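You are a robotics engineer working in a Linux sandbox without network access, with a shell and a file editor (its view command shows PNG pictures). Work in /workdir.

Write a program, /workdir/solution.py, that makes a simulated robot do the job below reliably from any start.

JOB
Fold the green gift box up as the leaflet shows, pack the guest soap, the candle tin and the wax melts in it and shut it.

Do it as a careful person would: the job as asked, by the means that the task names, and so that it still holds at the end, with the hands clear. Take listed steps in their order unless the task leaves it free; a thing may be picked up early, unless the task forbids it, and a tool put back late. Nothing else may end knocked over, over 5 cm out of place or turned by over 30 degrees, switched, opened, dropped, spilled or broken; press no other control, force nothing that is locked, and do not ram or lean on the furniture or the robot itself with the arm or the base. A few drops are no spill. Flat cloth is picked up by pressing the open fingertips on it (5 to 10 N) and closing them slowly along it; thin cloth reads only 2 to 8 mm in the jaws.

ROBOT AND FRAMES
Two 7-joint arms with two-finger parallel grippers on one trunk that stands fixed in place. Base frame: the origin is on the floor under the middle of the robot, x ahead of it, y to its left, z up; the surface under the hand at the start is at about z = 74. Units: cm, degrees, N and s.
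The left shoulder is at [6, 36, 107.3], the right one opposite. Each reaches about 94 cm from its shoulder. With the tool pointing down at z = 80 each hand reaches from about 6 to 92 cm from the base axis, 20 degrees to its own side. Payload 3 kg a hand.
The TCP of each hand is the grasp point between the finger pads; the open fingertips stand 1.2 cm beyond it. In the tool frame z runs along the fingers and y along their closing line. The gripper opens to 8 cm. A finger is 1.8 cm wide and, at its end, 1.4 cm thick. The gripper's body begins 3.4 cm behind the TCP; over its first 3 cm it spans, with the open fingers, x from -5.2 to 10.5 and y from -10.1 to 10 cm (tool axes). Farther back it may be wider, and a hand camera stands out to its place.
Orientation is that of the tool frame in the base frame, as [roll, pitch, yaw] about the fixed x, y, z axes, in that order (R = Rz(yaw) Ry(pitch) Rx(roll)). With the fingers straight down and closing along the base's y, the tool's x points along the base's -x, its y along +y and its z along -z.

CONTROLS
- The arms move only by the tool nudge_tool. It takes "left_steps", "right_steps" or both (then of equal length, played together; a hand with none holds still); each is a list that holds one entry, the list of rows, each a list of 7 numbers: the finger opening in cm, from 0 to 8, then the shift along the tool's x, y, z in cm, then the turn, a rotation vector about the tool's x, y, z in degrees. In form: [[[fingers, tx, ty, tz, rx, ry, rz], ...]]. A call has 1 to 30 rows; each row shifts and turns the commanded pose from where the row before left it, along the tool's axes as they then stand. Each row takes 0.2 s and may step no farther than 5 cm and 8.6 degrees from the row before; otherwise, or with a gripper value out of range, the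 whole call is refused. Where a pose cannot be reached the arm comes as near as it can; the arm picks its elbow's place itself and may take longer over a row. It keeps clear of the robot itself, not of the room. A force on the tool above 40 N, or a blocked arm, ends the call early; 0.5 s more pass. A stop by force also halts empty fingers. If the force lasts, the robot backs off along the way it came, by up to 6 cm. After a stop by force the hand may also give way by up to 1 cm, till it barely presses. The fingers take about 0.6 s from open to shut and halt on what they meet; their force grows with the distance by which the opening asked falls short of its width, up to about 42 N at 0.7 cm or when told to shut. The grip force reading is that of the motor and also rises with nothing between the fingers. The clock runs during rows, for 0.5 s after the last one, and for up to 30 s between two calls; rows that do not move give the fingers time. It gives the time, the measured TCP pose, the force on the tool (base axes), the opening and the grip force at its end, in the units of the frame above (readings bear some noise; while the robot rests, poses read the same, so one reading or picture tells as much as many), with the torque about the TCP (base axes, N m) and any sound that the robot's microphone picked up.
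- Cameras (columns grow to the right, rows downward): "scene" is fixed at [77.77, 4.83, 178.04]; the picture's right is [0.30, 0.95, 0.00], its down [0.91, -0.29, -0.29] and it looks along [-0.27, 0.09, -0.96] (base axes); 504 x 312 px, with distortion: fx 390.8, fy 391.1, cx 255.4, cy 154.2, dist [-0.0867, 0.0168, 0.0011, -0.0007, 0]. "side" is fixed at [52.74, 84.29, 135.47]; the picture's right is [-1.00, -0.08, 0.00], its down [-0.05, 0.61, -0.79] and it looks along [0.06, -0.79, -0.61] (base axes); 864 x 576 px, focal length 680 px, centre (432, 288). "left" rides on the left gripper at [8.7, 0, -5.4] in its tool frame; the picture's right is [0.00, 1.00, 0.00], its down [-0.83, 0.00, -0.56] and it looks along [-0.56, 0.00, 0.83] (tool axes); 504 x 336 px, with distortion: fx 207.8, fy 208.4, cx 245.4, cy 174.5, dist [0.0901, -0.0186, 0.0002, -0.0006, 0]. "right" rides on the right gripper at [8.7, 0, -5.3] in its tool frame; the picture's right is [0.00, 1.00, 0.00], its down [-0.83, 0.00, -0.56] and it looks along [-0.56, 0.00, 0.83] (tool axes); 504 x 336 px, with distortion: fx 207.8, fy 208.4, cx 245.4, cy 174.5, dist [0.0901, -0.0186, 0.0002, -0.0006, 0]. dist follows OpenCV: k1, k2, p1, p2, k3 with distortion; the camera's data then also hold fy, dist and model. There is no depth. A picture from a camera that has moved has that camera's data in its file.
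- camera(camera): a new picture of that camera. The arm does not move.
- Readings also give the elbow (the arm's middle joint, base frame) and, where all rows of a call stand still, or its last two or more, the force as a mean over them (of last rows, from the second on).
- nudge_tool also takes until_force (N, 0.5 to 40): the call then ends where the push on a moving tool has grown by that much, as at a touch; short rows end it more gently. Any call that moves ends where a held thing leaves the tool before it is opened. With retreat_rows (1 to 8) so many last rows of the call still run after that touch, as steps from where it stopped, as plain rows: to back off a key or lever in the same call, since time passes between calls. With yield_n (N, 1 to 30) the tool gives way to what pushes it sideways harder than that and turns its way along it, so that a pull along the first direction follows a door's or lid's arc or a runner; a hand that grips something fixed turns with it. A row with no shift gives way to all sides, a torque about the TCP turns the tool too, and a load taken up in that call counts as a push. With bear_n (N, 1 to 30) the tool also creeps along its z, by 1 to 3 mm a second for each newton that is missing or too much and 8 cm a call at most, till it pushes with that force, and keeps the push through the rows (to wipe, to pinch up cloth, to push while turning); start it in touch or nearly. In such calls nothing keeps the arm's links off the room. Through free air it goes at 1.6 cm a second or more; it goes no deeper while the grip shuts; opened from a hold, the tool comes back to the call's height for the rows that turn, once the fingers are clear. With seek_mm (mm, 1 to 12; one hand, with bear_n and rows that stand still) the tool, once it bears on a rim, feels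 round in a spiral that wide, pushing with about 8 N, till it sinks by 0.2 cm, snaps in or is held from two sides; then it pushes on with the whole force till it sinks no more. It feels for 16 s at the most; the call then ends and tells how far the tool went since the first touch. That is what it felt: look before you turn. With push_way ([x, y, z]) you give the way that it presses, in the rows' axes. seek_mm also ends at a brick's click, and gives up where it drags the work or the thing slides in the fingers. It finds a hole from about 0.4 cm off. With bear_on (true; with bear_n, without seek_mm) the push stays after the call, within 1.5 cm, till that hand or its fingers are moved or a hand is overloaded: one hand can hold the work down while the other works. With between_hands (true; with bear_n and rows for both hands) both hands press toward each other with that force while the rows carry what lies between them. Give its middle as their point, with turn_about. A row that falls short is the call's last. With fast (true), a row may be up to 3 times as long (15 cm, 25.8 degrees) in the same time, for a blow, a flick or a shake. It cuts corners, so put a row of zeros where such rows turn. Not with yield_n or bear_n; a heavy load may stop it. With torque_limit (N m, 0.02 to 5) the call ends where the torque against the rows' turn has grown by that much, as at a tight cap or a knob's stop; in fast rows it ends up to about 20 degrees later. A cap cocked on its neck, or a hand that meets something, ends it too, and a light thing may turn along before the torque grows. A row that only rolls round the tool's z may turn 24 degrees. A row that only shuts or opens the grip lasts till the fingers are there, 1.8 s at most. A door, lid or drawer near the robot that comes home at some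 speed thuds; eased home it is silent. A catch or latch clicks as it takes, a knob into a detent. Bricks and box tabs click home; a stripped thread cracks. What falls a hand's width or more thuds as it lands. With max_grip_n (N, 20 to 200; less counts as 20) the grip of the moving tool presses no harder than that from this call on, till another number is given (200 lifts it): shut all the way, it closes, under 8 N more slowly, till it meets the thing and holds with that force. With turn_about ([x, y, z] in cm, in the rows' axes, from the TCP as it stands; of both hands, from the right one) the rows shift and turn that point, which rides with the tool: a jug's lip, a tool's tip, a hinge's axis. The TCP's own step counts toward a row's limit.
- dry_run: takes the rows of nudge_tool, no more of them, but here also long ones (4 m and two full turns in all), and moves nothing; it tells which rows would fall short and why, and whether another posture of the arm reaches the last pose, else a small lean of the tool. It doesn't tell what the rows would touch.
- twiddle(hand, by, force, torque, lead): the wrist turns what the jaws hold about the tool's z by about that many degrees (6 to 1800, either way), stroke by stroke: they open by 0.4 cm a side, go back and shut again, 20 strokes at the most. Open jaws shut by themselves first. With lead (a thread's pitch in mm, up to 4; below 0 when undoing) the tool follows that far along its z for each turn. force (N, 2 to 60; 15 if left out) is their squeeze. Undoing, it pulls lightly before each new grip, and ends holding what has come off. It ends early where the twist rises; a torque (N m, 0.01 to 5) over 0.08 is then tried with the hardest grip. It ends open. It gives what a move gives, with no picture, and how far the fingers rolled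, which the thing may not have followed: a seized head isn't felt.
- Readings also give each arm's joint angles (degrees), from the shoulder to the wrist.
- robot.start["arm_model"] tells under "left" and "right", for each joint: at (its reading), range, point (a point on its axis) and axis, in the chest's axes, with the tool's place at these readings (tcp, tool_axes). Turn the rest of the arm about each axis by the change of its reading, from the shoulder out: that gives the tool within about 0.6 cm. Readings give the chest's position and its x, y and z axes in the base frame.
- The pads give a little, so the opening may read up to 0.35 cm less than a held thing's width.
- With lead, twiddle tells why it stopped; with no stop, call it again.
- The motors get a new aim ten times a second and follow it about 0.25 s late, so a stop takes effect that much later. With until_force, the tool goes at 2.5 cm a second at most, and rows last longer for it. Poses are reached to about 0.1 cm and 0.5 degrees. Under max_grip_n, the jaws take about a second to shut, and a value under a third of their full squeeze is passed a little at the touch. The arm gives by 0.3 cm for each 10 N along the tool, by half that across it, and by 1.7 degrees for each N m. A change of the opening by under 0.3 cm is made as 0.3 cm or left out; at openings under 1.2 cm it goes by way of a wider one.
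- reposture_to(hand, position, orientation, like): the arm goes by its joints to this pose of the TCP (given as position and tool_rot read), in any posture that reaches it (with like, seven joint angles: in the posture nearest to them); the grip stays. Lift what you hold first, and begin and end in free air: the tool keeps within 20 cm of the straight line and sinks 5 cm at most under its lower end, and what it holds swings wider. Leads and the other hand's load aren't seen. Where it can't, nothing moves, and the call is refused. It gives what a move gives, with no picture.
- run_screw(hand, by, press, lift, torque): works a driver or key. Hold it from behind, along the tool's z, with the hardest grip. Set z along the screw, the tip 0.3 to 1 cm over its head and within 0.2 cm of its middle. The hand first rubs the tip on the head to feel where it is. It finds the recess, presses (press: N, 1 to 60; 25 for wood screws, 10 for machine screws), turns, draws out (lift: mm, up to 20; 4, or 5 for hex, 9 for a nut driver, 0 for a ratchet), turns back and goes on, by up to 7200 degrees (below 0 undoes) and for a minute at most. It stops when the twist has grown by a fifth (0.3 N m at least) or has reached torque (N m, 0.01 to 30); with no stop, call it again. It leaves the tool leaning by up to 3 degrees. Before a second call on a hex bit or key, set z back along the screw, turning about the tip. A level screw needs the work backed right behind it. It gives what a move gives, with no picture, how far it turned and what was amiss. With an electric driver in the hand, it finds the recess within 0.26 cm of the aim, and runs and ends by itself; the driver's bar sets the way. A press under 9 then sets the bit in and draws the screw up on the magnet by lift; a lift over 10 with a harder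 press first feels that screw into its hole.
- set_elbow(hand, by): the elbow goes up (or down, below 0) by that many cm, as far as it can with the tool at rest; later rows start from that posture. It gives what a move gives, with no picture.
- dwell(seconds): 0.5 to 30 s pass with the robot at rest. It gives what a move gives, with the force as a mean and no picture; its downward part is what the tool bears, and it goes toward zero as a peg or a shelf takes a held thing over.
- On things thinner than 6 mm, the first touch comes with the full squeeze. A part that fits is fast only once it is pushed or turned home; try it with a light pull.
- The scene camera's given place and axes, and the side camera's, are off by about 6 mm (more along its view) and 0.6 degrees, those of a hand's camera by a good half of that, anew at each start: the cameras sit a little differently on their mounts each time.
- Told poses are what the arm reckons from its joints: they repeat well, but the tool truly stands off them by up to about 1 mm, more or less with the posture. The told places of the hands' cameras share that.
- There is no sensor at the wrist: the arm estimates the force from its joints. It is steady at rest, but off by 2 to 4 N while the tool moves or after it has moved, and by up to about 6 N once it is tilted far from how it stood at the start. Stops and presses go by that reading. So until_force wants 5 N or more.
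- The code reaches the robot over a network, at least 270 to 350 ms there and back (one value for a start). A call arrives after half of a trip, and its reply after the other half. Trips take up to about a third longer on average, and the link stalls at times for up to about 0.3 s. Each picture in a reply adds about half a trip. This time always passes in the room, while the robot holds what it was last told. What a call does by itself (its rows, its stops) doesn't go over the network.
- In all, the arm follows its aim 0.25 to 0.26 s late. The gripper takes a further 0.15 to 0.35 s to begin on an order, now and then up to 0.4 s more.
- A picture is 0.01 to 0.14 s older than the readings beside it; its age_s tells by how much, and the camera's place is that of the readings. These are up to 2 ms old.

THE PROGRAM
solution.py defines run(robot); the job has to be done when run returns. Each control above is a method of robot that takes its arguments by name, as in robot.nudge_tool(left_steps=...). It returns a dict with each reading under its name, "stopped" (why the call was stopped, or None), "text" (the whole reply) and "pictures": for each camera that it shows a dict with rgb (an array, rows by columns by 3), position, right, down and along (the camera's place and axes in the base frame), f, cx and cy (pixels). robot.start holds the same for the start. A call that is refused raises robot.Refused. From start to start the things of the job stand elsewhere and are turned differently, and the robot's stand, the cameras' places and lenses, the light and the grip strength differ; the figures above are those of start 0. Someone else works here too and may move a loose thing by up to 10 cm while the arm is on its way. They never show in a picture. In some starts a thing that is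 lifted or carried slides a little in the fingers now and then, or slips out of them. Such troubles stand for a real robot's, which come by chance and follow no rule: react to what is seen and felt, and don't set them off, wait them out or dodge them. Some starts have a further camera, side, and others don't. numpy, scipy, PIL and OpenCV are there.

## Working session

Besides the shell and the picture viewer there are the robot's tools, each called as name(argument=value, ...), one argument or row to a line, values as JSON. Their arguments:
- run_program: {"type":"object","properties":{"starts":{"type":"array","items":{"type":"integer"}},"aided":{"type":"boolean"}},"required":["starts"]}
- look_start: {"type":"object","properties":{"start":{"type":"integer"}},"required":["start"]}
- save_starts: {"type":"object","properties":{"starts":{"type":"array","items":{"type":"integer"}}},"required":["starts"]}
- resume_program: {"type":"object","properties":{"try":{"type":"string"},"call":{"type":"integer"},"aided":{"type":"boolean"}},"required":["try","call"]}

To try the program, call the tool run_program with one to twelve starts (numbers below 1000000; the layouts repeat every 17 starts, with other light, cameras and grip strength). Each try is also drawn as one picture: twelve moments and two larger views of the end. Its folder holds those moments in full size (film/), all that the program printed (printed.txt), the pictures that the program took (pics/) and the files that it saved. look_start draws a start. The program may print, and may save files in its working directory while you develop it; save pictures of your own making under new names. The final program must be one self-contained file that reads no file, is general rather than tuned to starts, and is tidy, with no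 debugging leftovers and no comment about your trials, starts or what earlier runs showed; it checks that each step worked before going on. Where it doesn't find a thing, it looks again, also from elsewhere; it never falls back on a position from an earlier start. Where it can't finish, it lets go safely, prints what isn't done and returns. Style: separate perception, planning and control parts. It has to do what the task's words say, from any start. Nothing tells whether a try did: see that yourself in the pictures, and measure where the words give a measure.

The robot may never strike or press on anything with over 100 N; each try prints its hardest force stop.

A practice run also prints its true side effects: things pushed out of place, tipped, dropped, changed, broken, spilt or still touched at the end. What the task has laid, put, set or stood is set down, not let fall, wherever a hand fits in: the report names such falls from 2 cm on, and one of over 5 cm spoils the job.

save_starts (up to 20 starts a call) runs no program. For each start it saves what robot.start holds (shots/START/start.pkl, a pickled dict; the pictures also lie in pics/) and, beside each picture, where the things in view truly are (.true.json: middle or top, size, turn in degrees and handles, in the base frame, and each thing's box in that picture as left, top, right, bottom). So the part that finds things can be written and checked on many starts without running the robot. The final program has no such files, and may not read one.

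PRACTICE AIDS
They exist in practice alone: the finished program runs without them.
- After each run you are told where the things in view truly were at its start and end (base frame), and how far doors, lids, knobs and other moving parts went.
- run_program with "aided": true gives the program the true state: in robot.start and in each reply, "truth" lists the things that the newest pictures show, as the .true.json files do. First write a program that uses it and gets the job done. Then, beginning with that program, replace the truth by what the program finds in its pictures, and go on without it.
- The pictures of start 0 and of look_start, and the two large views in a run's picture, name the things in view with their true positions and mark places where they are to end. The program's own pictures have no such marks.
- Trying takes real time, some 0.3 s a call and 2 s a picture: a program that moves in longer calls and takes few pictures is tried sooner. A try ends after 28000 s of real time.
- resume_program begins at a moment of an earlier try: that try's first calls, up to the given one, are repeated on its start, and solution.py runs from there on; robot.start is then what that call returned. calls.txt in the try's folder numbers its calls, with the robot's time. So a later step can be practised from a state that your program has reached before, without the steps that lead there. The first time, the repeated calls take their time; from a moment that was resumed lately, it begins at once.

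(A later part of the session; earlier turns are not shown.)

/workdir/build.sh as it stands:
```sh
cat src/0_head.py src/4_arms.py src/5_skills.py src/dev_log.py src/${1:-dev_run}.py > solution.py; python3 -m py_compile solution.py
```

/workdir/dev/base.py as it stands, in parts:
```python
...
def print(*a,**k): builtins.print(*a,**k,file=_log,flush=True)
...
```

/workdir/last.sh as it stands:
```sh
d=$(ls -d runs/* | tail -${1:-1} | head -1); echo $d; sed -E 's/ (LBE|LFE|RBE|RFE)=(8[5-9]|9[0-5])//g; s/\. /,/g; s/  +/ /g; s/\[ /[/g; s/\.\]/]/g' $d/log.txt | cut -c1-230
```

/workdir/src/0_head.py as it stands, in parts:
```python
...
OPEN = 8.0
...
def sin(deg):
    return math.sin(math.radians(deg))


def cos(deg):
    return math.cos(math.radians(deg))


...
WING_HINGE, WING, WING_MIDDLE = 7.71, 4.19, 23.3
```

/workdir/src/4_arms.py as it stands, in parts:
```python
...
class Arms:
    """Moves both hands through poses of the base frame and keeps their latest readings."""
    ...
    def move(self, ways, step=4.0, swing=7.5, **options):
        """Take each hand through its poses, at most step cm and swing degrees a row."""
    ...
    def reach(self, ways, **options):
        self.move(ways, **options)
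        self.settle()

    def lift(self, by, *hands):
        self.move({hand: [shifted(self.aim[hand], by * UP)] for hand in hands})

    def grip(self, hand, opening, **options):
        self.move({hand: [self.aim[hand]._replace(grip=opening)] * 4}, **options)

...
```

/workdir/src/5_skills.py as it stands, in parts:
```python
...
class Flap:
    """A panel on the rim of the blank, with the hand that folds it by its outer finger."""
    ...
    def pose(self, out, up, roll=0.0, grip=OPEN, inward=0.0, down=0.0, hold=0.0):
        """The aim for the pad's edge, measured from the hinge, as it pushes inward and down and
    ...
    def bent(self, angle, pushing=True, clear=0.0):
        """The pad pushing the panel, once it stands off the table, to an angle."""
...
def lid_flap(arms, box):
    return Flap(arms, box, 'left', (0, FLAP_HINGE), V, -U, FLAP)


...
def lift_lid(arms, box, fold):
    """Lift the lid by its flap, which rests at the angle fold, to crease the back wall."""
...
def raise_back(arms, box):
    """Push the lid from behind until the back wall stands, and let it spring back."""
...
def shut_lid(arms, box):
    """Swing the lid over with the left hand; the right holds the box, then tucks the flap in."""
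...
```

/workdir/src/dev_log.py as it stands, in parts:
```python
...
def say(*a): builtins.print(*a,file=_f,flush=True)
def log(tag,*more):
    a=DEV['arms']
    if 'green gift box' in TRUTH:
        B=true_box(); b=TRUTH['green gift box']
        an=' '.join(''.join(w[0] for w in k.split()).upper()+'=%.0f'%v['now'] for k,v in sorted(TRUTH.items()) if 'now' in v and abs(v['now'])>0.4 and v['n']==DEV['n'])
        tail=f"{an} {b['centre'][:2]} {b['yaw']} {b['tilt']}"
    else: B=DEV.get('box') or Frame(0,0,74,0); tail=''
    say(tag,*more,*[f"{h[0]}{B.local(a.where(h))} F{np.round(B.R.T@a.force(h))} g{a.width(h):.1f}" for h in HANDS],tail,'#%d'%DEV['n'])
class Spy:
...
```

resume_program(
  try="067_start6",
  call=121,
  aided=true,
)

```text
start 6: the program ran to its end; ended at 383 s after 33 calls; force stops 1, the hardest at 47 N; side effects: gift set roll is still touched; gift set lid is still touched; gift set flap is still touched; picture: runs/068_start6/film.png
truly, at the start (base frame, cm): green gift box middle [58.0, -5.0, 74.1], turned -2.0 degrees; guest soap middle [44.0, -22.3, 75.1], turned -26.0 degrees; green gift box inside top [58.0, -4.8, 74.3], turned -2.0 degrees; candle tin middle [64.4, -35.8, 75.1], turned -15.0 degrees; wax melts middle [46.7, -32.6, 75.0], turned 111.0 degrees; green gift box back wall middle [58.5, 6.2, 74.1], turned to -0.0 degrees (shut 90.0, open 0.0); green gift box right back ear middle [69.1, 5.7, 74.1], turned to 0.0 degrees (shut 90.0, open 0.0); green gift box right side middle [68.7, -5.4, 74.1], turned to -0.0 degrees (shut 90.0, open 0.0); green gift box lid middle [58.9, 16.8, 74.1], turned to 0.0 degrees (shut 90.0, open 0.0); green gift box left back ear middle [47.8, 6.6, 74.1], turned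 to 0.0 degrees (shut 90.0, open 0.0); green gift box right lid wing middle [68.6, 16.7, 74.1], turned to 0.0 degrees (shut 90.0, open 0.0); green gift box left side middle [47.4, -4.5, 74.1], turned to -0.0 degrees (shut 90.0, open 0.0); green gift box left lid wing middle [49.3, 17.6, 74.1], turned to 0.0 degrees (shut 90.0, open 0.0); green gift box front wall middle [57.5, -16.2, 74.1], turned to -0.0 degrees (shut 90.0, open 0.0); gift box leaflet middle [89.5, 11.9, 87.3], turned -103.0 degrees; green gift box right front ear middle [68.2, -16.7, 74.1], turned to -0.0 degrees (shut 90.0, open 0.0)
truly, at the end (base frame, cm): green gift box middle [49.4, 5.5, 74.1], turned 8.0 degrees; guest soap middle [44.0, -22.3, 75.1], turned -25.0 degrees; green gift box inside top [49.4, 5.7, 74.3], turned 8.0 degrees; candle tin middle [64.4, -35.8, 75.1], turned -15.0 degrees; wax melts middle [46.7, -32.6, 75.0], turned 111.0 degrees; green gift box wall top middle [50.6, -2.8, 79.2], turned to 80.4 degrees (shut 90.0, open 0.0); green gift box lid middle [49.1, 7.8, 84.3], turned to 50.4 degrees (shut 90.0, open 0.0); green gift box inner wall middle [50.5, -2.4, 76.8], turned to 98.7 degrees (shut 90.0, open 0.0); green gift box front wall middle [50.6, -3.1, 76.7], turned to 89.5 degrees (shut 90.0, open 0.0); green gift box right front ear middle [55.8, -2.0, 76.7], turned to 89.9 degrees (shut 90.0, open 0.0); green gift box lid flap middle [50.2, -0.5, 89.0], turned to 51.4 degrees (shut 90.0, open 0.0); green gift box right lid wing middle [58.3, 7.9, 83.5], turned to 43.0 degrees (shut 90.0, open 0.0); green gift box left lid wing middle [40.2, 5.5, 83.5], turned to 43.1 degrees (shut 90.0, open 0.0); green gift box back wall middle [48.3, 14.1, 76.7], turned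 to 90.5 degrees (shut 90.0, open 0.0); green gift box right back ear middle [53.7, 14.4, 76.7], turned to 91.3 degrees (shut 90.0, open 0.0); green gift box left back ear middle [43.0, 13.0, 76.7], turned to 90.1 degrees (shut 90.0, open 0.0)
truly, parts that move: green gift box back wall turns from 90 (shut) to 0 (open) degrees: -0 at the start, -0 to 90.6 on the way, 90.5 at the end; green gift box right back ear turns from 90 (shut) to 0 (open) degrees: 0 at the start, 0 to 93.8 on the way, 91.3 at the end; green gift box right side turns from 90 (shut) to 0 (open) degrees: -0 at the start, -0 to 92 on the way, 88.8 at the end; green gift box lid turns from 90 (shut) to 0 (open) degrees: 0 at the start, -1 to 50.4 on the way, 50.4 at the end; green gift box left back ear turns from 90 (shut) to 0 (open) degrees: 0 at the start, 0 to 90.3 on the way, 90.1 at the end; green gift box right lid wing turns from 90 (shut) to 0 (open) degrees: 0 at the start, 0 to 59.1 on the way, 43 at the end; green gift box left side turns from 90 (shut) to 0 (open) degrees: -0 at the start, -0 to 92 on the way, 88.7 at the end; green gift box left lid wing turns from 90 (shut) to 0 (open) degrees: 0 at the start, 0 to 59.9 on the way, 43.1 at the end
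```

```bash
cd /workdir && sh last.sh
```

```text
runs/068_start6
left off l[0.01 8.47 12.03] F[-0,-0, 0] g5.4 r[0.04 -7.94 1.57] F[-2, 4,14] g1.8 FW=89 IW=86 LS=88 RS=88 WT=81 [49.4, 5.4] 8.0 0 #2
tabs 24 1.6 l[-0.02 8.47 12.07] F[-0, 0, 0] g5.4 r[0.11 -7.94 1.42] F[-3, 3,22] g1.8 FW=89 IW=88 LS=88 RS=88 WT=79 [49.4, 5.4] 8.0 0 #3
HEARD click, click
tabs 24 0.5 l[-0.05 8.26 12.07] F[-1,-0, 0] g5.4 r[0.08 -8.33 0.83] F[-5,-1,22] g0.9 FW=90 IW=101 LS=89 RS=89 WT=80 [49.4, 5.6] 8.0 0 #4
front pinched l[0.19 8.26 12.54] F[-1, 0,-0] g5.4 r[0.14 -8.27 1.29] F[-0, 2, 1] g0.9 FW=90 IW=100 LS=89 RS=89 WT=80 [49.3, 5.6] 8.0 0 #7
bent l[0.01 25.69 2.89] F[1,5,2] g5.3 r[0.2 -8.34 1.29] F[-1,-1, 0] g0.9 FW=90 IW=100 LLW=60 LS=89 LF=123 RLW=59 RS=89 WT=80 [49.2, 5.5] 8.0 0 #10
flap creased l[0.15 30.58 2.37] F[-0, 0, 1] g5.2 r[0.16 -8.31 1.31] F[-1, 2, 0] g0.9 FW=90 IW=100 LLW=60 LS=89 LF=63 RLW=59 RS=89 WT=80 [49.2, 5.6] 8.0 0 #12
flap pinched l[0.05 30.96 2.02] F[-1,-0, 1] g0.3 r[0.17 -8.3 1.3 ] F[-1, 3, 0] g0.9 FW=90 IW=100 LLW=60 LS=89 LF=62 RLW=59 RS=89 WT=80 [49.2, 5.6] 8.0 0 #14
lifted l[-0.09 18.08 20.5 ] F[0, 4,-1] g0.3 r[0.18 -8.31 1.31] F[0, 1,-1] g0.9 FW=90 IW=100 LLW=60 LS=89 L=14 LF=59 RLW=59 RS=89 WT=80 [49.2, 5.6] 8.0 0 #15
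lid let go l[0.05 28.77 18.01] F[-0, 1,-0] g4.0 r[0.18 -8.29 1.3 ] F[1, 1,-0] g0.9 FW=90 IW=100 LS=89 L=-1 LF=62 RS=89 WT=80 [49.2, 5.6] 8.0 0 #17
back up l[-0.07 6.34 16.92] F[-1, 1, 1] g8.0 r[0.16 -8.31 1.29] F[-1, 2, 0] g0.9 FW=90 IW=100 LLW=60 LS=89 L=14 LF=62 RLW=59 RS=89 WT=80 [49.2, 5.6] 8.0 0 #21
back let go l[-0.04 26.7 9.65] F[-0,-1, 2] g8.0 r[0.16 -8.31 1.31] F[-1, 1, 1] g0.9 FW=90 IW=100 LLW=60 LS=89 L=2 LF=62 RLW=59 RS=89 WT=80 [49.2, 5.6] 8.0 0 #22
ready l[-0.02 26.67 9.66] F[-0,-0, 2] g8.0 r[0.01 -19.93 16.03] F[0,1,1] g8.0 BW=33 FW=90 IW=99 LLW=60 L=2 LF=62 RLW=59 WT=80 [49.2, 5.6] 8.0 0 #25
lid 35 l[-0.27 2.15 15.27] F[-2, 1, 2] g8.0 r[-0.07 -7.75 5.92] F[-1, 0,16] g8.0 FW=90 IW=99 LLW=60 LS=89 L=35 LF=62 RLW=59 RS=89 WT=80 [49.3, 5.6] 8.0 0 #31
lid 50 l[-0.14 1.92 11.45] F[-1, 0, 6] g8.0 r[-0.07 -7.75 5.92] F[1, 2,16] g8.0 BW=91 FW=90 IW=99 LLW=47 LS=89 L=49 LF=62 RLW=47 WT=80 [49.3, 5.6] 8.0 0 #32
STOP stopped in row 4 (left hand): the force on the tool passed its limit at 47 N (the readings are from after the stop); the commanded pose is now the measured one #33
SETBACK stopped in row 4 (left hand): the force on the tool passed its limit at 47 N (the readings are from after the stop); the commanded pose is now the measured one
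at l[0.15 2.5 10.72] F[-0, 1, 6] g8.0 r[0.02 -7.81 5.96] F[1,-1, 3] g8.0 BW=90 FW=90 IW=99 LLW=43 L=50 LF=51 RLW=43 WT=80 [49.4, 5.5] 8.0 0 #33
```

```bash
cd /workdir && for r in 058 063; do d=$(ls -d runs/${r}_*); echo $d; sed -E 's/ (LBE|LFE|RBE|RFE)=(8[5-9]|9[0-5])//g; s/\. /,/g; s/  +/ /g; s/\[ /[/g; s/\.\]/]/g' $d/log.txt | cut -c1-200 | tail -16; tail -1 $d/calls.txt; done; tail -14 runs/058*/solution.py; grep -n "def bend_pair" -A32 runs/049*/solution.py
```

```text
runs/058_start6
free l[-0.23 31.61 8.48] F[-0, 1, 1] r[-0.15 -8.44 1.22] F[0,2,0] FW=90 IW=96 LLW=96 LS=89 LF=99 RLW=103 RS=89 WT=83 [0.19 -0.12 0.2 ] 6.0 0 #10
pinch l[-0.23 31.61 8.49] F[-0, 1, 1] r[-0.19 -8.45 0.96] F[-0, 1, 1] FW=90 IW=98 LLW=95 LS=89 LF=99 RLW=103 RS=89 WT=83 [0.09 -0.11 0.2 ] 7.0 0 #11
wing l[-7.6 22.56 2.07] F[-1, 1, 1] r[-0.05 -8.21 1.13] F[0, 1,-0] FW=90 IW=98 LLW=90 LS=89 LF=99 RLW=103? RS=89 WT=83 [0.11 0.09 0.3 ] 7.0 0 #15
0.29 21.5
20 l[-7.57 21.15 6.68] F[-2, 2,-1] r[-0.01 -8.32 1.15] F[0,-1, 0] FW=90 IW=98 LLW=90 LS=89 L=7 LF=99 RLW=103? RS=89 WT=83 [0.1 -0.01 0.6 ] 7.0 1 #16
40 l[-7.6 18.21 10.61] F[-2, 4,-1] r[-0.03 -8.3 1.11] F[1,-2,-1] FW=90 IW=98 LLW=90 LS=89 L=10 LF=99 RLW=103? RS=89 WT=83 [0.11 0.09 0.5 ] 7.0 1 #17
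60 l[-7.55 14, 13.15] F[-1, 5, 0] r[-0.03 -8.22 1.11] F[-0,-1,-0] FW=90 IW=98 LLW=90 LS=89 L=7 LF=99 RLW=103? RS=89 WT=82 [0.11 0.09 0.3 ] 7.0 0 #18
back l[-7.57 20.57 7.56] F[-0,-2, 2] r[-0.05 -8.12 1.17] F[-0, 3,-0] FW=90 IW=99 LLW=90 LS=89 L=4 LF=99 RLW=103? RS=89 WT=81 [0.12 0.19 0.2 ] 7.0 1 #19
rel l[-7.57 20.61 15.52] F[-0, 0, 1] r[-0.03 -8.17 1.15] F[0, 1,-0] FW=90 IW=99 LLW=90 LS=89 L=-1 LF=99 RLW=103? RS=89 WT=81 [0.21 0.07 0.2 ] 7.0 1 #20
under l[-0.02 29.21 2.58] F[-1, 0, 2] r[-0.24 -8.25 1.15] F[-1, 1,-0] FW=90 IW=99? LLW=90 LS=89 L=-1 LF=99 RLW=103 RS=89 WT=81 [0, 0, 0.2] 7.0 1 #23
35 l[-0.03 25.67 11.02] F[-1, 1, 0] r[-0.25 -8.24 1.14] F[-1, 1,-1] FW=90 IW=99? LLW=90 LS=89 L=4 LF=99 RLW=103 RS=89 WT=81 [0, 0, 0.3] 7.0 0 #24
65 l[-0.05 17.27 16.52] F[-1, 0, 1] r[-0.25 -8.24 1.15] F[-0, 1,-1] FW=90 IW=99? LLW=90 LS=89 L=9 LF=99 RLW=103 RS=89 WT=81 [0, 0, 0.4] 7.0 1 #25
95 l[-0.11 7.87 17.17] F[0,1,1] r[-0.24 -8.24 1.14] F[-0, 0, 0] FW=90 IW=99? LLW=90 LS=89 L=9 LF=99 RLW=103 RS=89 WT=81 [-0.1 0.01 0.4 ] 7.0 0 #26
100 l[-0.05 6.39 16.99] F[0,1,0] r[-0.24 -8.25 1.12] F[0,0,0] FW=90 IW=99? LLW=90 LS=89 L=14 LF=99 RLW=103 RS=89 WT=81 [0, 0, 0.4] 7.0 0 #27
rel l[-0.1 24.42 12.28] F[-1,-1, 1] r[-0.24 -8.27 1.15] F[-0, 1,-0] BW=90? FW=90 IW=99 LLW=90 LS=89 L=1 LF=99? RLW=103 RS=89 WT=81 [0, 0, 0.3] 7.0 0 #29
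clear l[-0.09 24.42 12.28] F[-2,-0, 1] r[0.09 -19.99 14.79] F[0, 1,-1] BW=41 FW=90 IW=99 LLW=90 LS=89? L=1 LF=99? RLW=103 RS=89 WT=80 [-0.01 -0.1 0.2 ] 7.0 0 #32
159 386.6 s camera
runs/063_start6
off l[-0.23 -1.69 11.54] F[0,-0, 1] r[-0.03 -11.72 6.72] F[1, 1,-1] FW=90 IW=99 LLW=90 LS=89 L=59 LF=85 RLW=102 RS=89 WT=80 [-0.01 -0.1 0.1 ] 6.0 0 #2
72 l[-0.03 -2.7 9.07] F[-1, 1, 2] r[-0.03 -11.74 6.73] F[1, 1,-0] FW=90 IW=99 LLW=90 LS=89 L=72 LF=85 RLW=102 RS=89 WT=80 [0.17 -0.32 0.1 ] 6.0 0 #3
push l[-0.02 -2.68 9.06] F[-1, 2, 2] r[0.04 -7.98 6.65] F[-0, 1,-1] FW=90 IW=99 LLW=90 LS=89 L=72 LF=109 RLW=102 RS=89 WT=80 [0.07 -0.31 0.1 ] 6.0 0 #4
75 l[0.01 -2.88 8.51] F[-2, 1, 2] r[0.05 -7.98 6.64] F[-0, 1,-1] FW=90 IW=99 LLW=90 LS=89 L=74 LF=109 RLW=102 RS=89 WT=80 [0.18 -0.22 0.1 ] 6.0 0 #5
78 l[0.03 -3.03 8.03] F[-1, 4, 6] r[0.03 -8.12 6.47] F[0,-2,-6] FW=90 IW=99 LLW=90 LS=89 L=77 LF=107 RLW=102 RS=89 WT=80 [0.19 -0.12 0.1 ] 6.0 0 #6
off l[-0.04 -3.11 7.81] F[-1, 1, 1] r[-0.02 -12.65 6.97] F[1,1,0] FW=90 IW=99 LLW=90 LS=89 L=78 LF=104 RLW=102 RS=89 WT=80 [0.19 -0.12 0.1 ] 6.0 0 #7
84 l[-0.01 -3.25 6.61] F[-1,-0, 1] r[-0.02 -12.64 6.96] F[1,1,0] FW=90 IW=99 LLW=90 LS=89 L=84 LF=103 RLW=102 RS=89 WT=80 [0.19 -0.12 0.1 ] 6.0 0 #8
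88 l[-0.04 -3.38 5.71] F[-0,-0, 0] r[-0.02 -12.63 6.96] F[1,1,1] FW=90 IW=99 LLW=90 LS=89 L=88 LF=103 RLW=102 RS=89 WT=80 [0.08 -0.21 0.1 ] 6.0 0 #9
90 l[-0.03 -3.37 5.21] F[-2,-0, 1] r[-0.02 -12.64 6.96] F[1,1,1] FW=90 IW=99 LLW=90 LS=89 L=90 LF=103 RLW=102 RS=89 WT=80 [0.08 -0.21 0.1 ] 6.0 0 #10
bear l[-0.04 -3.39 4.77] F[-2, 2, 8] r[-0.03 -12.63 6.96] F[0,1,0] FW=90 IW=99 LLW=90 LS=90 L=92 LF=103 RLW=102 RS=90 WT=80 [0.08 -0.21 0.1 ] 6.0 0 #11
bear l[-0.04 -3.39 4.74] F[-5, 6,24] r[-0.05 -12.62 6.98] F[0,1,0] FW=90 IW=99 LLW=90 LS=90 L=92 LF=103 RLW=102 RS=90 WT=80 [0.08 -0.21 0.1 ] 6.0 0 #12
up l[-0.02 -3.38 6.74] F[-2,-1, 0] r[-0.01 -12.65 6.95] F[1,1,0] FW=90 IW=99 LLW=90 LS=90 L=86 LF=103 RLW=102 RS=90 WT=80 [0.07 -0.31 0.2 ] 7.0 0 #13
up l[-0.04 -3.29 18.67] F[-1, 1, 1] r[-0.05 -12.67 14.92] F[1, 2,-1] FW=90 IW=99 LLW=90 LS=90 L=54 LF=103 RLW=102 RS=90 WT=80 [0.05 -0.51 0.1 ] 6.0 0 #15
wait l[-0.07 -3.27 18.68] F[-1, 1, 1] r[-0.05 -12.64 14.91] F[1, 2,-0] FW=90 IW=99 LLW=90 LS=90 L=54 LF=103 RLW=102 RS=90 WT=80 [0.05 -0.51 0.1 ] 6.0 0 #17
198 480.2 s dwell
    g.go(left=[K(a,0) for a in range(56,23,-4)],step=1.5); rep(g,B,'back')
    g.go(left=[K(24,3)]*3+[K(24,3,8)],max_grip_n=200); rep(g,B,'rel')
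def S(B,v,z,L=32):
    R=B.F([0,-sin(L),-cos(L)],x=[0,1,0]); return tip(B.p(0,v,z),R,[-.9,0,1.2])+(8,)
def raise_(g,B):
    g.go(left=[S(B,33,19),S(B,33,5)]); settle(g); g.go(left=[S(B,31.5,3),S(B,28.5,3)],step=.7); rep(g,B,'under')
    def A(a): r=np.interp(a,[30,90],[20,17.5]); return S(B,8.65+r*cos(a),.15+r*sin(a))
    for a0 in (5,35,65):
        g.go(left=[A(a) for a in range(a0+5,a0+31,5)],step=1.5); rep(g,B,a0+30)
    g.go(left=[A(100)]); rep(g,B,100); g.cam('side','s1')
    g.go(left=[A(a) for a in range(95,39,-5)],step=2); rep(g,B,'rel')
def run(robot):
    g=Rig(robot); B=Box(g); assert click(g,B); B=Box(g); lift(g,B); B=Box(g); raise_(g,B)
    R=g.cmd['right'][1]; g.go(right=[g.cmd['right']+(4,)]*3); up(g,'right',9); g.go(right=[(B.p(0,-20,16),R,8)]); rep(g,B,'clear'); g.cam('side','s2')
210:def bend_pair(g,B,hu,w,c,top,M0,n=18,d=2.1):
211-    r=w-.9; PO=[.9,1.7,1.2]
212-    def P(h,u,z,H=0,V=0,G=3.4):
213-        s=HS[h]; return loaded(g,h,*pad(B,h,u-H/60,z,np.interp(G,[3.4,5],[0,-3]),G,c=c,d=d,lean=25),[([.9,G/2,1.2],B.d(s*H,0,V))])
214-    def go(h,*W,**k): return g.go(**{h:[P(h,*w) for w in W]},**k)
215-    both=lambda *W,**k:g.go(**{h:[P(h,*w) for w in W] for h in HS},**k)
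216-    def A(a,on=1,out=0):
217-        M=on*np.interp(a,[20,60],[24,M0]); G=np.interp(a,[25,70,100,140],[w+1.5,3.4,3.4,1.5])
218-        if a<=90: return (hu+w*cos(a)+.15*sin(a)+out,.15+w*sin(a)-.15*cos(a)-.9,M/w/sin(a),2*on,G)
219-        return (hu+r*cos(a)+(.15+out)*sin(a),.15+r*sin(a)-(.15+out)*cos(a),M/r*sin(a),-M/r*cos(a),G)
220-    both((hu+w+1,3.5,0,0,w+1.5),A(18,0,1)); settle(g); both(A(18,0),step=.3); rep(g,B,'in',PO)
221-    for h in HS:
222-        go(h,*[A(a) for a in list(np.arange(18,top-2,5))+[top]],step=1); rep(g,B,top,PO)
223-        g.play({h:still(g,h,6)},bear_n=n,push_way=(g.cmd[h][1].T@DOWN).tolist(),bear_on=True); rep(g,B,'pressed',PO)
224-    both(*[A(a,0) for a in np.arange(top,65,-8)],(hu+2.2,9),step=1); rep(g,B,'   rel',PO)
225-def ears(g):
226-    B=Box(g); g.go(left=[(B.p(0,22,14),g.cmd['left'][1])],right=[(B.p(0,-14,14),g.cmd['right'][1])])
227-    hold(g,B,'right',-11)
228-    ear(g,B,'left',-1,1.2); B=Box(g); ear(g,B,'left',1,1.2)
229-    up(g,'right'); g.go(right=[(B.p(0,-22,14),g.cmd['right'][1])]); B=Box(g); hold(g,B,'left',12.5)
230-    ear(g,B,'right',-1,1.2); B=Box(g); ear(g,B,'right',1,1.2)
231-    g.go(right=[(B.p(0,-25,14),g.cmd['right'][1])])
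232-def front(g):
233-    B=Box(g); h='right'
234-    up(g,'left',7); hold(g,B,'left',9,22); rep(g,B,'held')
235-    G=6.0; PT=[0,-G/2,1.2]
236-    def P(v,z,L,H=0,V=0):
237-        R=B.F([0,sin(L),-cos(L)],x=[-1,0,0]); return loaded(g,h,*tip(B.p(0,v,z),R,PT),G,[(PT,B.d(0,-H,-V))])
238-    def rp(t): rep(g,B,t,PT)
239-    g.go(right=[P(-23,12,4),P(-20,8,4),P(-20,1,4)]); settle(g)
240-    g.go(right=[P(-20,.08,4,0,-4),P(-19.1,.08,4,0,-4),P(-19.1,.08,4,16,-3)],step=.3); rp('sq')
241-    def A(a,F=17):
242-        c=min(a/2,14); b=a-c; T=min(5,a*.18)
```

```bash
cd /workdir && cat > src/t1.py <<'EOF'
def park(arms,box,left=(0,24,16),right=(0,-22,16)):
    arms.move({h:[box.pose(at,box.R.T@arms.aim[h].R,OPEN)] for h,at in (('left',left),('right',right)) if at})
def run(robot):
    robot=Spy(robot); arms=Arms(robot); B=true_box
    arms.aim['right']=arms.aim['right']._replace(grip=0)
    try:
        arms.lift(7,'left')
        for side in (1,-1):
            f=Flap(arms,B(),'left',(side*WING_HINGE,24),side*U,V,WING,lean=24)
            arms.reach({'left':[f.pose(f.width,9,0,f.straddle),f.pose(f.width,3,0,f.straddle)]})
            arms.move({'left':[f.bent(a) for a in [*np.arange(55,156,5),158]]},step=1); log('wing')
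            arms.move({'left':[f.bent(a,False) for a in np.arange(158,89,-8)]+[f.pose(2,3,0,f.straddle),f.pose(2,9,0,f.straddle)]},step=1); log('rel')
        f=lid_flap(arms,B()); arms.reach({'left':[f.pose(4,9,0,4)]})
        lift_lid(arms,B(),62); raise_back(arms,B())
        arms.grip('right',4); arms.lift(9,'right'); park(arms,B(),None,(0,-20,16)); log('ready')
        shut_lid(arms,B()); robot.dwell(seconds=10); log('wait')
    except Setback as e: say('SETBACK',e); log('at')
EOF
sh build.sh t1
```

```text
(no output)
```

resume_program(
  try="068_start6",
  call=133,
  aided=true,
)

```text
start 6: the program ran to its end; ended at 447 s after 41 calls; force stops 0; side effects: gift set flap is still touched; picture: runs/069_start6/film.png
truly, at the start (base frame, cm): green gift box middle [58.0, -5.0, 74.1], turned -2.0 degrees; guest soap middle [44.0, -22.3, 75.1], turned -26.0 degrees; green gift box inside top [58.0, -4.8, 74.3], turned -2.0 degrees; candle tin middle [64.4, -35.8, 75.1], turned -15.0 degrees; wax melts middle [46.7, -32.6, 75.0], turned 111.0 degrees; green gift box back wall middle [58.5, 6.2, 74.1], turned to -0.0 degrees (shut 90.0, open 0.0); green gift box right back ear middle [69.1, 5.7, 74.1], turned to 0.0 degrees (shut 90.0, open 0.0); green gift box right side middle [68.7, -5.4, 74.1], turned to -0.0 degrees (shut 90.0, open 0.0); green gift box lid middle [58.9, 16.8, 74.1], turned to 0.0 degrees (shut 90.0, open 0.0); green gift box left back ear middle [47.8, 6.6, 74.1], turned to 0.0 degrees (shut 90.0, open 0.0); green gift box right lid wing middle [68.6, 16.7, 74.1], turned to 0.0 degrees (shut 90.0, open 0.0); green gift box left side middle [47.4, -4.5, 74.1], turned to -0.0 degrees (shut 90.0, open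 0.0); green gift box left lid wing middle [49.3, 17.6, 74.1], turned to 0.0 degrees (shut 90.0, open 0.0); green gift box front wall middle [57.5, -16.2, 74.1], turned to -0.0 degrees (shut 90.0, open 0.0); gift box leaflet middle [89.5, 11.9, 87.3], turned -103.0 degrees; green gift box right front ear middle [68.2, -16.7, 74.1], turned to -0.0 degrees (shut 90.0, open 0.0)
truly, at the end (base frame, cm): green gift box middle [49.1, 5.2, 74.1], turned 8.0 degrees; guest soap middle [44.0, -22.3, 75.1], turned -25.0 degrees; green gift box inside top [49.1, 5.3, 74.3], turned 8.0 degrees; candle tin middle [64.4, -35.8, 75.1], turned -15.0 degrees; wax melts middle [46.7, -32.6, 75.0], turned 111.0 degrees; green gift box lid flap middle [48.8, 7.0, 93.8], turned to 32.4 degrees (shut 90.0, open 0.0); green gift box lid middle [48.0, 12.5, 85.6], turned to 60.2 degrees (shut 90.0, open 0.0); green gift box right lid wing middle [57.6, 13.6, 85.8], turned to 6.3 degrees (shut 90.0, open 0.0); green gift box left lid wing middle [38.5, 10.8, 85.8], turned to 6.3 degrees (shut 90.0, open 0.0); green gift box wall top middle [50.3, -3.1, 79.2], turned to 79.9 degrees (shut 90.0, open 0.0); green gift box front wall middle [50.3, -3.4, 76.7], turned to 89.5 degrees (shut 90.0, open 0.0); green gift box inner wall middle [50.2, -2.7, 76.8], turned to 99.2 degrees (shut 90.0, open 0.0); green gift box right back ear middle [53.3, 14.1, 76.7], turned to 91.3 degrees (shut 90.0, open 0.0); green gift box left back ear middle [42.6, 12.7, 76.7], turned to 87.9 degrees (shut 90.0, open 0.0); green gift box back wall middle [47.7, 15.0, 76.3], turned to 57.9 degrees (shut 90.0, open 0.0); green gift box right side middle [57.2, 6.3, 76.7], turned to 88.9 degrees (shut 90.0, open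 0.0)
truly, parts that move: green gift box back wall turns from 90 (shut) to 0 (open) degrees: -0 at the start, -0 to 90.6 on the way, 57.9 at the end; green gift box right back ear turns from 90 (shut) to 0 (open) degrees: 0 at the start, 0 to 92.9 on the way, 91.3 at the end; green gift box right side turns from 90 (shut) to 0 (open) degrees: -0 at the start, -0 to 91.6 on the way, 88.9 at the end; green gift box lid turns from 90 (shut) to 0 (open) degrees: 0 at the start, -1 to 91.4 on the way, 60.2 at the end; green gift box left back ear turns from 90 (shut) to 0 (open) degrees: 0 at the start, 0 to 90.1 on the way, 87.9 at the end; green gift box right lid wing turns from 90 (shut) to 0 (open) degrees: 0 at the start, -14.9 to 87.3 on the way, 6.3 at the end; green gift box left side turns from 90 (shut) to 0 (open) degrees: -0 at the start, -0 to 91.5 on the way, 89 at the end; green gift box left lid wing turns from 90 (shut) to 0 (open) degrees: 0 at the start, 0 to 99.1 on the way, 6.3 at the end
```

```bash
cd /workdir && sh last.sh
```

```text
runs/069_start6
wing l[5.33 22.9 1.48] F[2,0,2] g5.3 r[0.21 -8.36 1.3 ] F[-3, 2, 1] g1.1 FW=90 IW=100 LLW=60 LS=89 LF=62 RLW=87 RS=89 WT=80 [48.1, 5.4] 15.0 0 #3
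rel l[7.06 23.35 9.29] F[-1,-0, 1] g5.2 r[0.3 -8.31 1.3 ] F[0,3,1] g0.9 FW=90 IW=100 LS=89 LF=62 RLW=59 RS=89 WT=80 [49.1, 5.6] 8.0 0 #4
wing l[-4.91 23.07 1.93] F[-5, 0, 4] g5.3 r[0.14 -8.24 1.33] F[2,2,1] g1.0 FW=90 IW=100 LLW=99 LS=89 LF=62 RLW=59 RS=89 WT=80 [50.0, 5.6] 3.0 0 #7
rel l[-7.14 23.2 9.37] F[-1, 1, 0] g5.2 r[0.17 -8.31 1.31] F[-1, 2, 1] g0.9 FW=90 IW=100 LLW=60 LS=89 LF=62 RS=89 WT=80 [49.2, 5.6] 8.0 0 #8
flap pinched l[-0.02 30.97 2.13] F[-1, 0, 1] g0.3 r[0.16 -8.33 1.31] F[-1, 2,-0] g0.9 FW=90 IW=100 LLW=60 LS=89 LF=62 RLW=59 RS=89 WT=80 [49.2, 5.6] 8.0 0 #11
lifted l[-0.01 18.15 20.54] F[1, 2,-0] g0.3 r[0.19 -8.34 1.3 ] F[0,-0, 0] g0.9 FW=90 IW=100 LLW=60 LS=89 L=14 LF=59 RLW=59 RS=89 WT=80 [49.2, 5.6] 8.0 0 #12
lid let go l[0.03 28.66 18.07] F[-2,-0, 1] g4.0 r[0.16 -8.33 1.31] F[0,1,0] g0.9 FW=90 IW=100 LLW=60 LS=89 L=-1 LF=61 RLW=59 RS=89 WT=80 [49.2, 5.6] 8.0 0 #14
back up l[-0.04 6.34 17.05] F[1,1,1] g8.0 r[0.17 -8.34 1.29] F[-0,-0, 0] g0.9 BW=90 FW=90 IW=100 LLW=60 LS=89 L=14 LF=61 RLW=59 RS=89 WT=80 [49.2, 5.6] 8.0 0 #18
back let go l[0.02 26.69 9.8 ] F[-3,-1, 2] g8.0 r[0.16 -8.34 1.3 ] F[-0, 0, 0] g0.9 FW=90 IW=100 LLW=60 LS=89 L=1 LF=61 RLW=59 RS=89 WT=80 [49.2, 5.6] 8.0 0 #19
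ready l[0.03 26.68 9.77] F[-2,-1, 1] g8.0 r[0.01 -19.98 16, ] F[1, 1,-1] g8.0 BW=33 FW=90 IW=99 LLW=60 LS=89 L=1 LF=61 RLW=59 WT=80 [49.2, 5.6] 8.0 0 #22
lid 35 l[0.02 2.14 15.41] F[-2, 2, 1] g8.0 r[0.04 -7.89 5.89] F[-3, 0,15] g8.0 BW=90 FW=90 IW=99 LLW=60 LS=89 L=34 LF=61 RLW=59 RS=89 WT=80 [49.2, 5.6] 8.0 1 #28
lid 50 l[0.12 1.89 11.55] F[-1, 1, 6] g8.0 r[0.05 -7.84 5.9 ] F[-1, 1,19] g8.0 BW=91 FW=90 IW=99 LLW=48 LS=89 L=48 LF=61 RLW=48 RS=89 WT=80 [49.2, 5.6] 8.0 0 #29
lid 60 l[0.12 2.21 9.42] F[2,-1,11] g8.0 r[-0.02 -8.44 5.4 ] F[-3,-5,15] g8.0 BW=84 FW=90 IW=99 LLW=24 L=66 LF=9 RLW=24 RS=88 WT=80 [49.2, 6.0] 8.0 0 #30
lid 72 l[0.02 2.02 7.5 ] F[-1, 0, 5] g8.0 r[0.01 -13.75 6.85] F[1, 2,-2] g8.0 BW=86 FW=90 IW=99 LLW=8 L=78 LF=30 RLW=8 RS=88 WT=80 [49.1, 6.1] 8.0 0 #33
tucked l[0.05 2.21 8, ] F[-3, 9,22] g8.0 r[0.05 -9.23 6.45] F[0,-12, -8] g8.0 BW=85 FW=90 IW=99 LLW=13 L=74 LF=55 RLW=13 RS=89 WT=80 [49.1, 6.2] 8.0 0 #34
lid 77 l[0.06 2.11 7.72] F[-7,15,29] g8.0 r[0.09 -9.58 6.04] F[0,-15,-10] g8.0 BW=85 FW=90 IW=99 LLW=10 L=77 LF=49 RLW=10 RS=89 WT=80 [49.1, 6.2] 8.0 0 #35
off l[0.06 1.83 6.9 ] F[-1, 2, 5] g8.0 r[-0.02 -13.29 6.96] F[0,1,0] g8.0 BW=86 FW=90 IW=99 LLW=3 L=83 LF=29 RLW=3 RS=88 WT=80 [49.1, 6.2] 8.0 0 #36
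lid 90 l[0.1 1.54 5.66] F[-1, 2,12] g8.0 r[0.09 -13.21 6.95] F[-0, 1, 0] g8.0 BW=86 FW=90 IW=99 LS=89 L=91 LF=19 RLW=-14 RS=89 WT=80 [49.0, 6.1] 8.0 0 #37
pressed l[0.08 1.52 5.59] F[0,-0,11] g8.0 r[0.1 -13.21 6.95] F[-0, 2, 0] g8.0 BW=87 FW=90 IW=99 LS=89 L=91 LF=14 RLW=-15 RS=89 WT=80 [49.0, 6.1] 8.0 0 #38
shut l[0.08 2.48 20.13] F[-1, 0, 1] g8.0 r[0.1 -12.32 18.91] F[1, 1,-1] g8.0 BW=58 FW=90 IW=99 LLW=6 L=60 LF=32 RLW=6 RS=89 WT=80 [49.1, 5.2] 8.0 0 #40
wait l[0.08 2.48 20.13] F[-1, 0, 1] g8.0 r[0.1 -12.32 18.91] F[1, 1,-1] g8.0 BW=58 FW=90 IW=99 LLW=6 L=60 LF=32 RLW=6 RS=89 WT=80 [49.1, 5.2] 8.0 0 #41
```

```bash
cd /workdir && sed -n 1,40p dev/clear.py; python3 - <<'EOF'
import json
d=json.load(open('/workdir/shots/6/pics/000_scene.true.json'))
t=d['things'] if isinstance(d,dict) else d
for x in t:
    if 'box' not in x['name'] or 'inside' in x['name'] or 'leaflet' in x['name']: print(x)
print([k for k in d] if isinstance(d,dict) else '')
EOF
```

```text
exec(open('dev/base.py').read().replace("_log=open('log.txt','w')","import sys;_log=sys.stdout"))
A={h:Arm(MODEL,h) for h in HS}
def caps(h,q):
    t,M,P,X=A[h].fk(np.array(q,float)); w=P[4]; f=unit(w-P[3]); a5=X[4]*np.sign(X[4]@f); a6=X[5]; z=M[:,2]
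    return t,M,P,X
if __name__=='__main__':
    for h,q in (('right',[2.6, 30.9, 29.0, 128.5, 47.6, 19.0, -114.9]),('left',[151.0, -21.1, -119.1, 139.3, 18.4, 14.5, -72.8])):
        t,M,P,X=caps(h,q); print(h,t,M[:,2]); print(np.c_[P,X])
{'name': 'guest soap', 'centre': [44.0, -22.3, 75.1], 'size': [7.0, 4.6, 2.2], 'yaw': -26.0, 'tilt': 0, 'foot_top_z': [74.0, 76.2], 'box': [296, 173, 314, 195]}
{'name': 'green gift box inside', 'top': [58.0, -4.8, 74.3], 'size': [13.6, 13.6], 'yaw': -2.0}
{'name': 'candle tin', 'centre': [64.4, -35.8, 75.1], 'size': [5.2, 5.2, 2.2], 'yaw': -15.0, 'tilt': 0, 'foot_top_z': [74.0, 76.2], 'box': [331, 125, 346, 140]}
{'name': 'wax melts', 'centre': [46.7, -32.6, 75.0], 'size': [5.6, 3.8, 2.0], 'yaw': 111.0, 'tilt': 0, 'foot_top_z': [74.0, 76.0], 'box': [324, 170, 341, 184]}
{'name': 'gift box leaflet', 'centre': [89.5, 11.9, 87.3], 'size': [42.0, 19.3, 26.5], 'yaw': -103.0, 'tilt': 0, 'foot_top_z': [74.0, 100.5], 'box': [158, 13, 275, 98]}
['time_s', 'things']
```

```bash
cd /workdir && cat > dev/pack.py <<'EOF'
import numpy as np, itertools
from scipy.optimize import minimize
def rect(c,a,l,w):
    d=np.array([np.cos(a),np.sin(a)]); n=np.array([-d[1],d[0]]); return np.array([c+d*l/2*i+n*w/2*j for i,j in((1,1),(-1,1),(-1,-1),(1,-1))])
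def circ(c): t=np.arange(16)*np.pi/8; return c+2.62*np.c_[np.cos(t),np.sin(t)]
def sep(A,B):
    b=-9
    for P,Q in((A,B),(B,A)):
        e=np.roll(P,-1,0)-P; n=np.c_[e[:,1],-e[:,0]]; n/=np.linalg.norm(n,axis=1)[:,None]
        b=max(b,((Q@n.T).min(0)-(P*n).sum(1)).max())
    return b
S={'soap':(7,4.6),'wax':(5.6,3.8),'tin':(5.2,5.2)}
def gaps(x,order):
    g=[];done=[]
    for k,name in enumerate(order):
        c,a=x[3*k:3*k+2],x[3*k+2]; l,w=S[name]
        P=circ(c) if name=='tin' else rect(c,a,l,w); F=rect(c,a,1.8,w+2*1.9); Fb=rect(c,a,2.1,w+2*2.9)
        g+=[7.2-abs(P[:,0]).max(),P[:,1].min()+7.1,7.5-P[:,1].max(),8.0-abs(Fb[:,0]).max(),Fb[:,1].min()+7.84,8.18-Fb[:,1].max()]
        for Q in done: g+=[sep(P,Q),sep(F,Q)]
        done.append(P)
    return np.array(g)
rng=np.random.default_rng(0); res=[]
for order in itertools.permutations(S):
    for t in range(14):
        x=np.c_[rng.uniform(-3.5,3.5,(3,2)),rng.uniform(0,np.pi,3)].ravel()
        r=minimize(lambda y:-y[-1],np.r_[x,-2],constraints={'type':'ineq','fun':lambda y:gaps(y[:-1],order)-y[-1]},method='SLSQP',options={'maxiter':60})
        res.append((gaps(r.x[:-1],order).min(),order,r.x[:-1]))
res.sort(key=lambda r:-r[0])
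for m,o,x in res[:8]:
    x=x.reshape(3,3).copy(); x[:,2]=np.degrees(x[:,2])%180; print(round(m,2),o,x.round(1).tolist())
EOF
time python3 dev/pack.py
```

```text
0.74 ('tin', 'soap', 'wax') [[3.8, 0.8, 26.8], [-3.0, -1.9, 180.0], [-2.5, 4.0, 90.0]]
0.73 ('soap', 'wax', 'tin') [[-2.5, 2.6, 52.4], [0.8, -3.0, 133.7], [3.9, 1.6, 16.8]]
0.73 ('soap', 'tin', 'wax') [[-2.9, 2.3, 180.0], [3.9, -0.5, 9.5], [-2.5, -3.6, 90.0]]
0.71 ('soap', 'wax', 'tin') [[-2.0, 3.1, 84.7], [3.7, -0.1, 180.0], [-1.9, -3.8, 63.9]]
0.71 ('soap', 'tin', 'wax') [[2.0, -2.7, 84.7], [1.9, 4.2, 115.3], [-3.7, 0.5, 180.0]]
0.7 ('soap', 'wax', 'tin') [[2.1, 3.0, 90.0], [-3.7, 2.6, 0.0], [1.7, -3.8, 80.9]]
0.7 ('tin', 'soap', 'wax') [[-1.9, -3.6, 117.5], [-2.1, 3.3, 90.0], [3.7, 2.6, 180.0]]
0.7 ('wax', 'soap', 'tin') [[3.7, -0.2, 0.0], [-2.1, 3.3, 90.1], [-1.9, -3.8, 63.9]]
real	0m18.183s
user	0m18.151s
sys	0m0.111s
```

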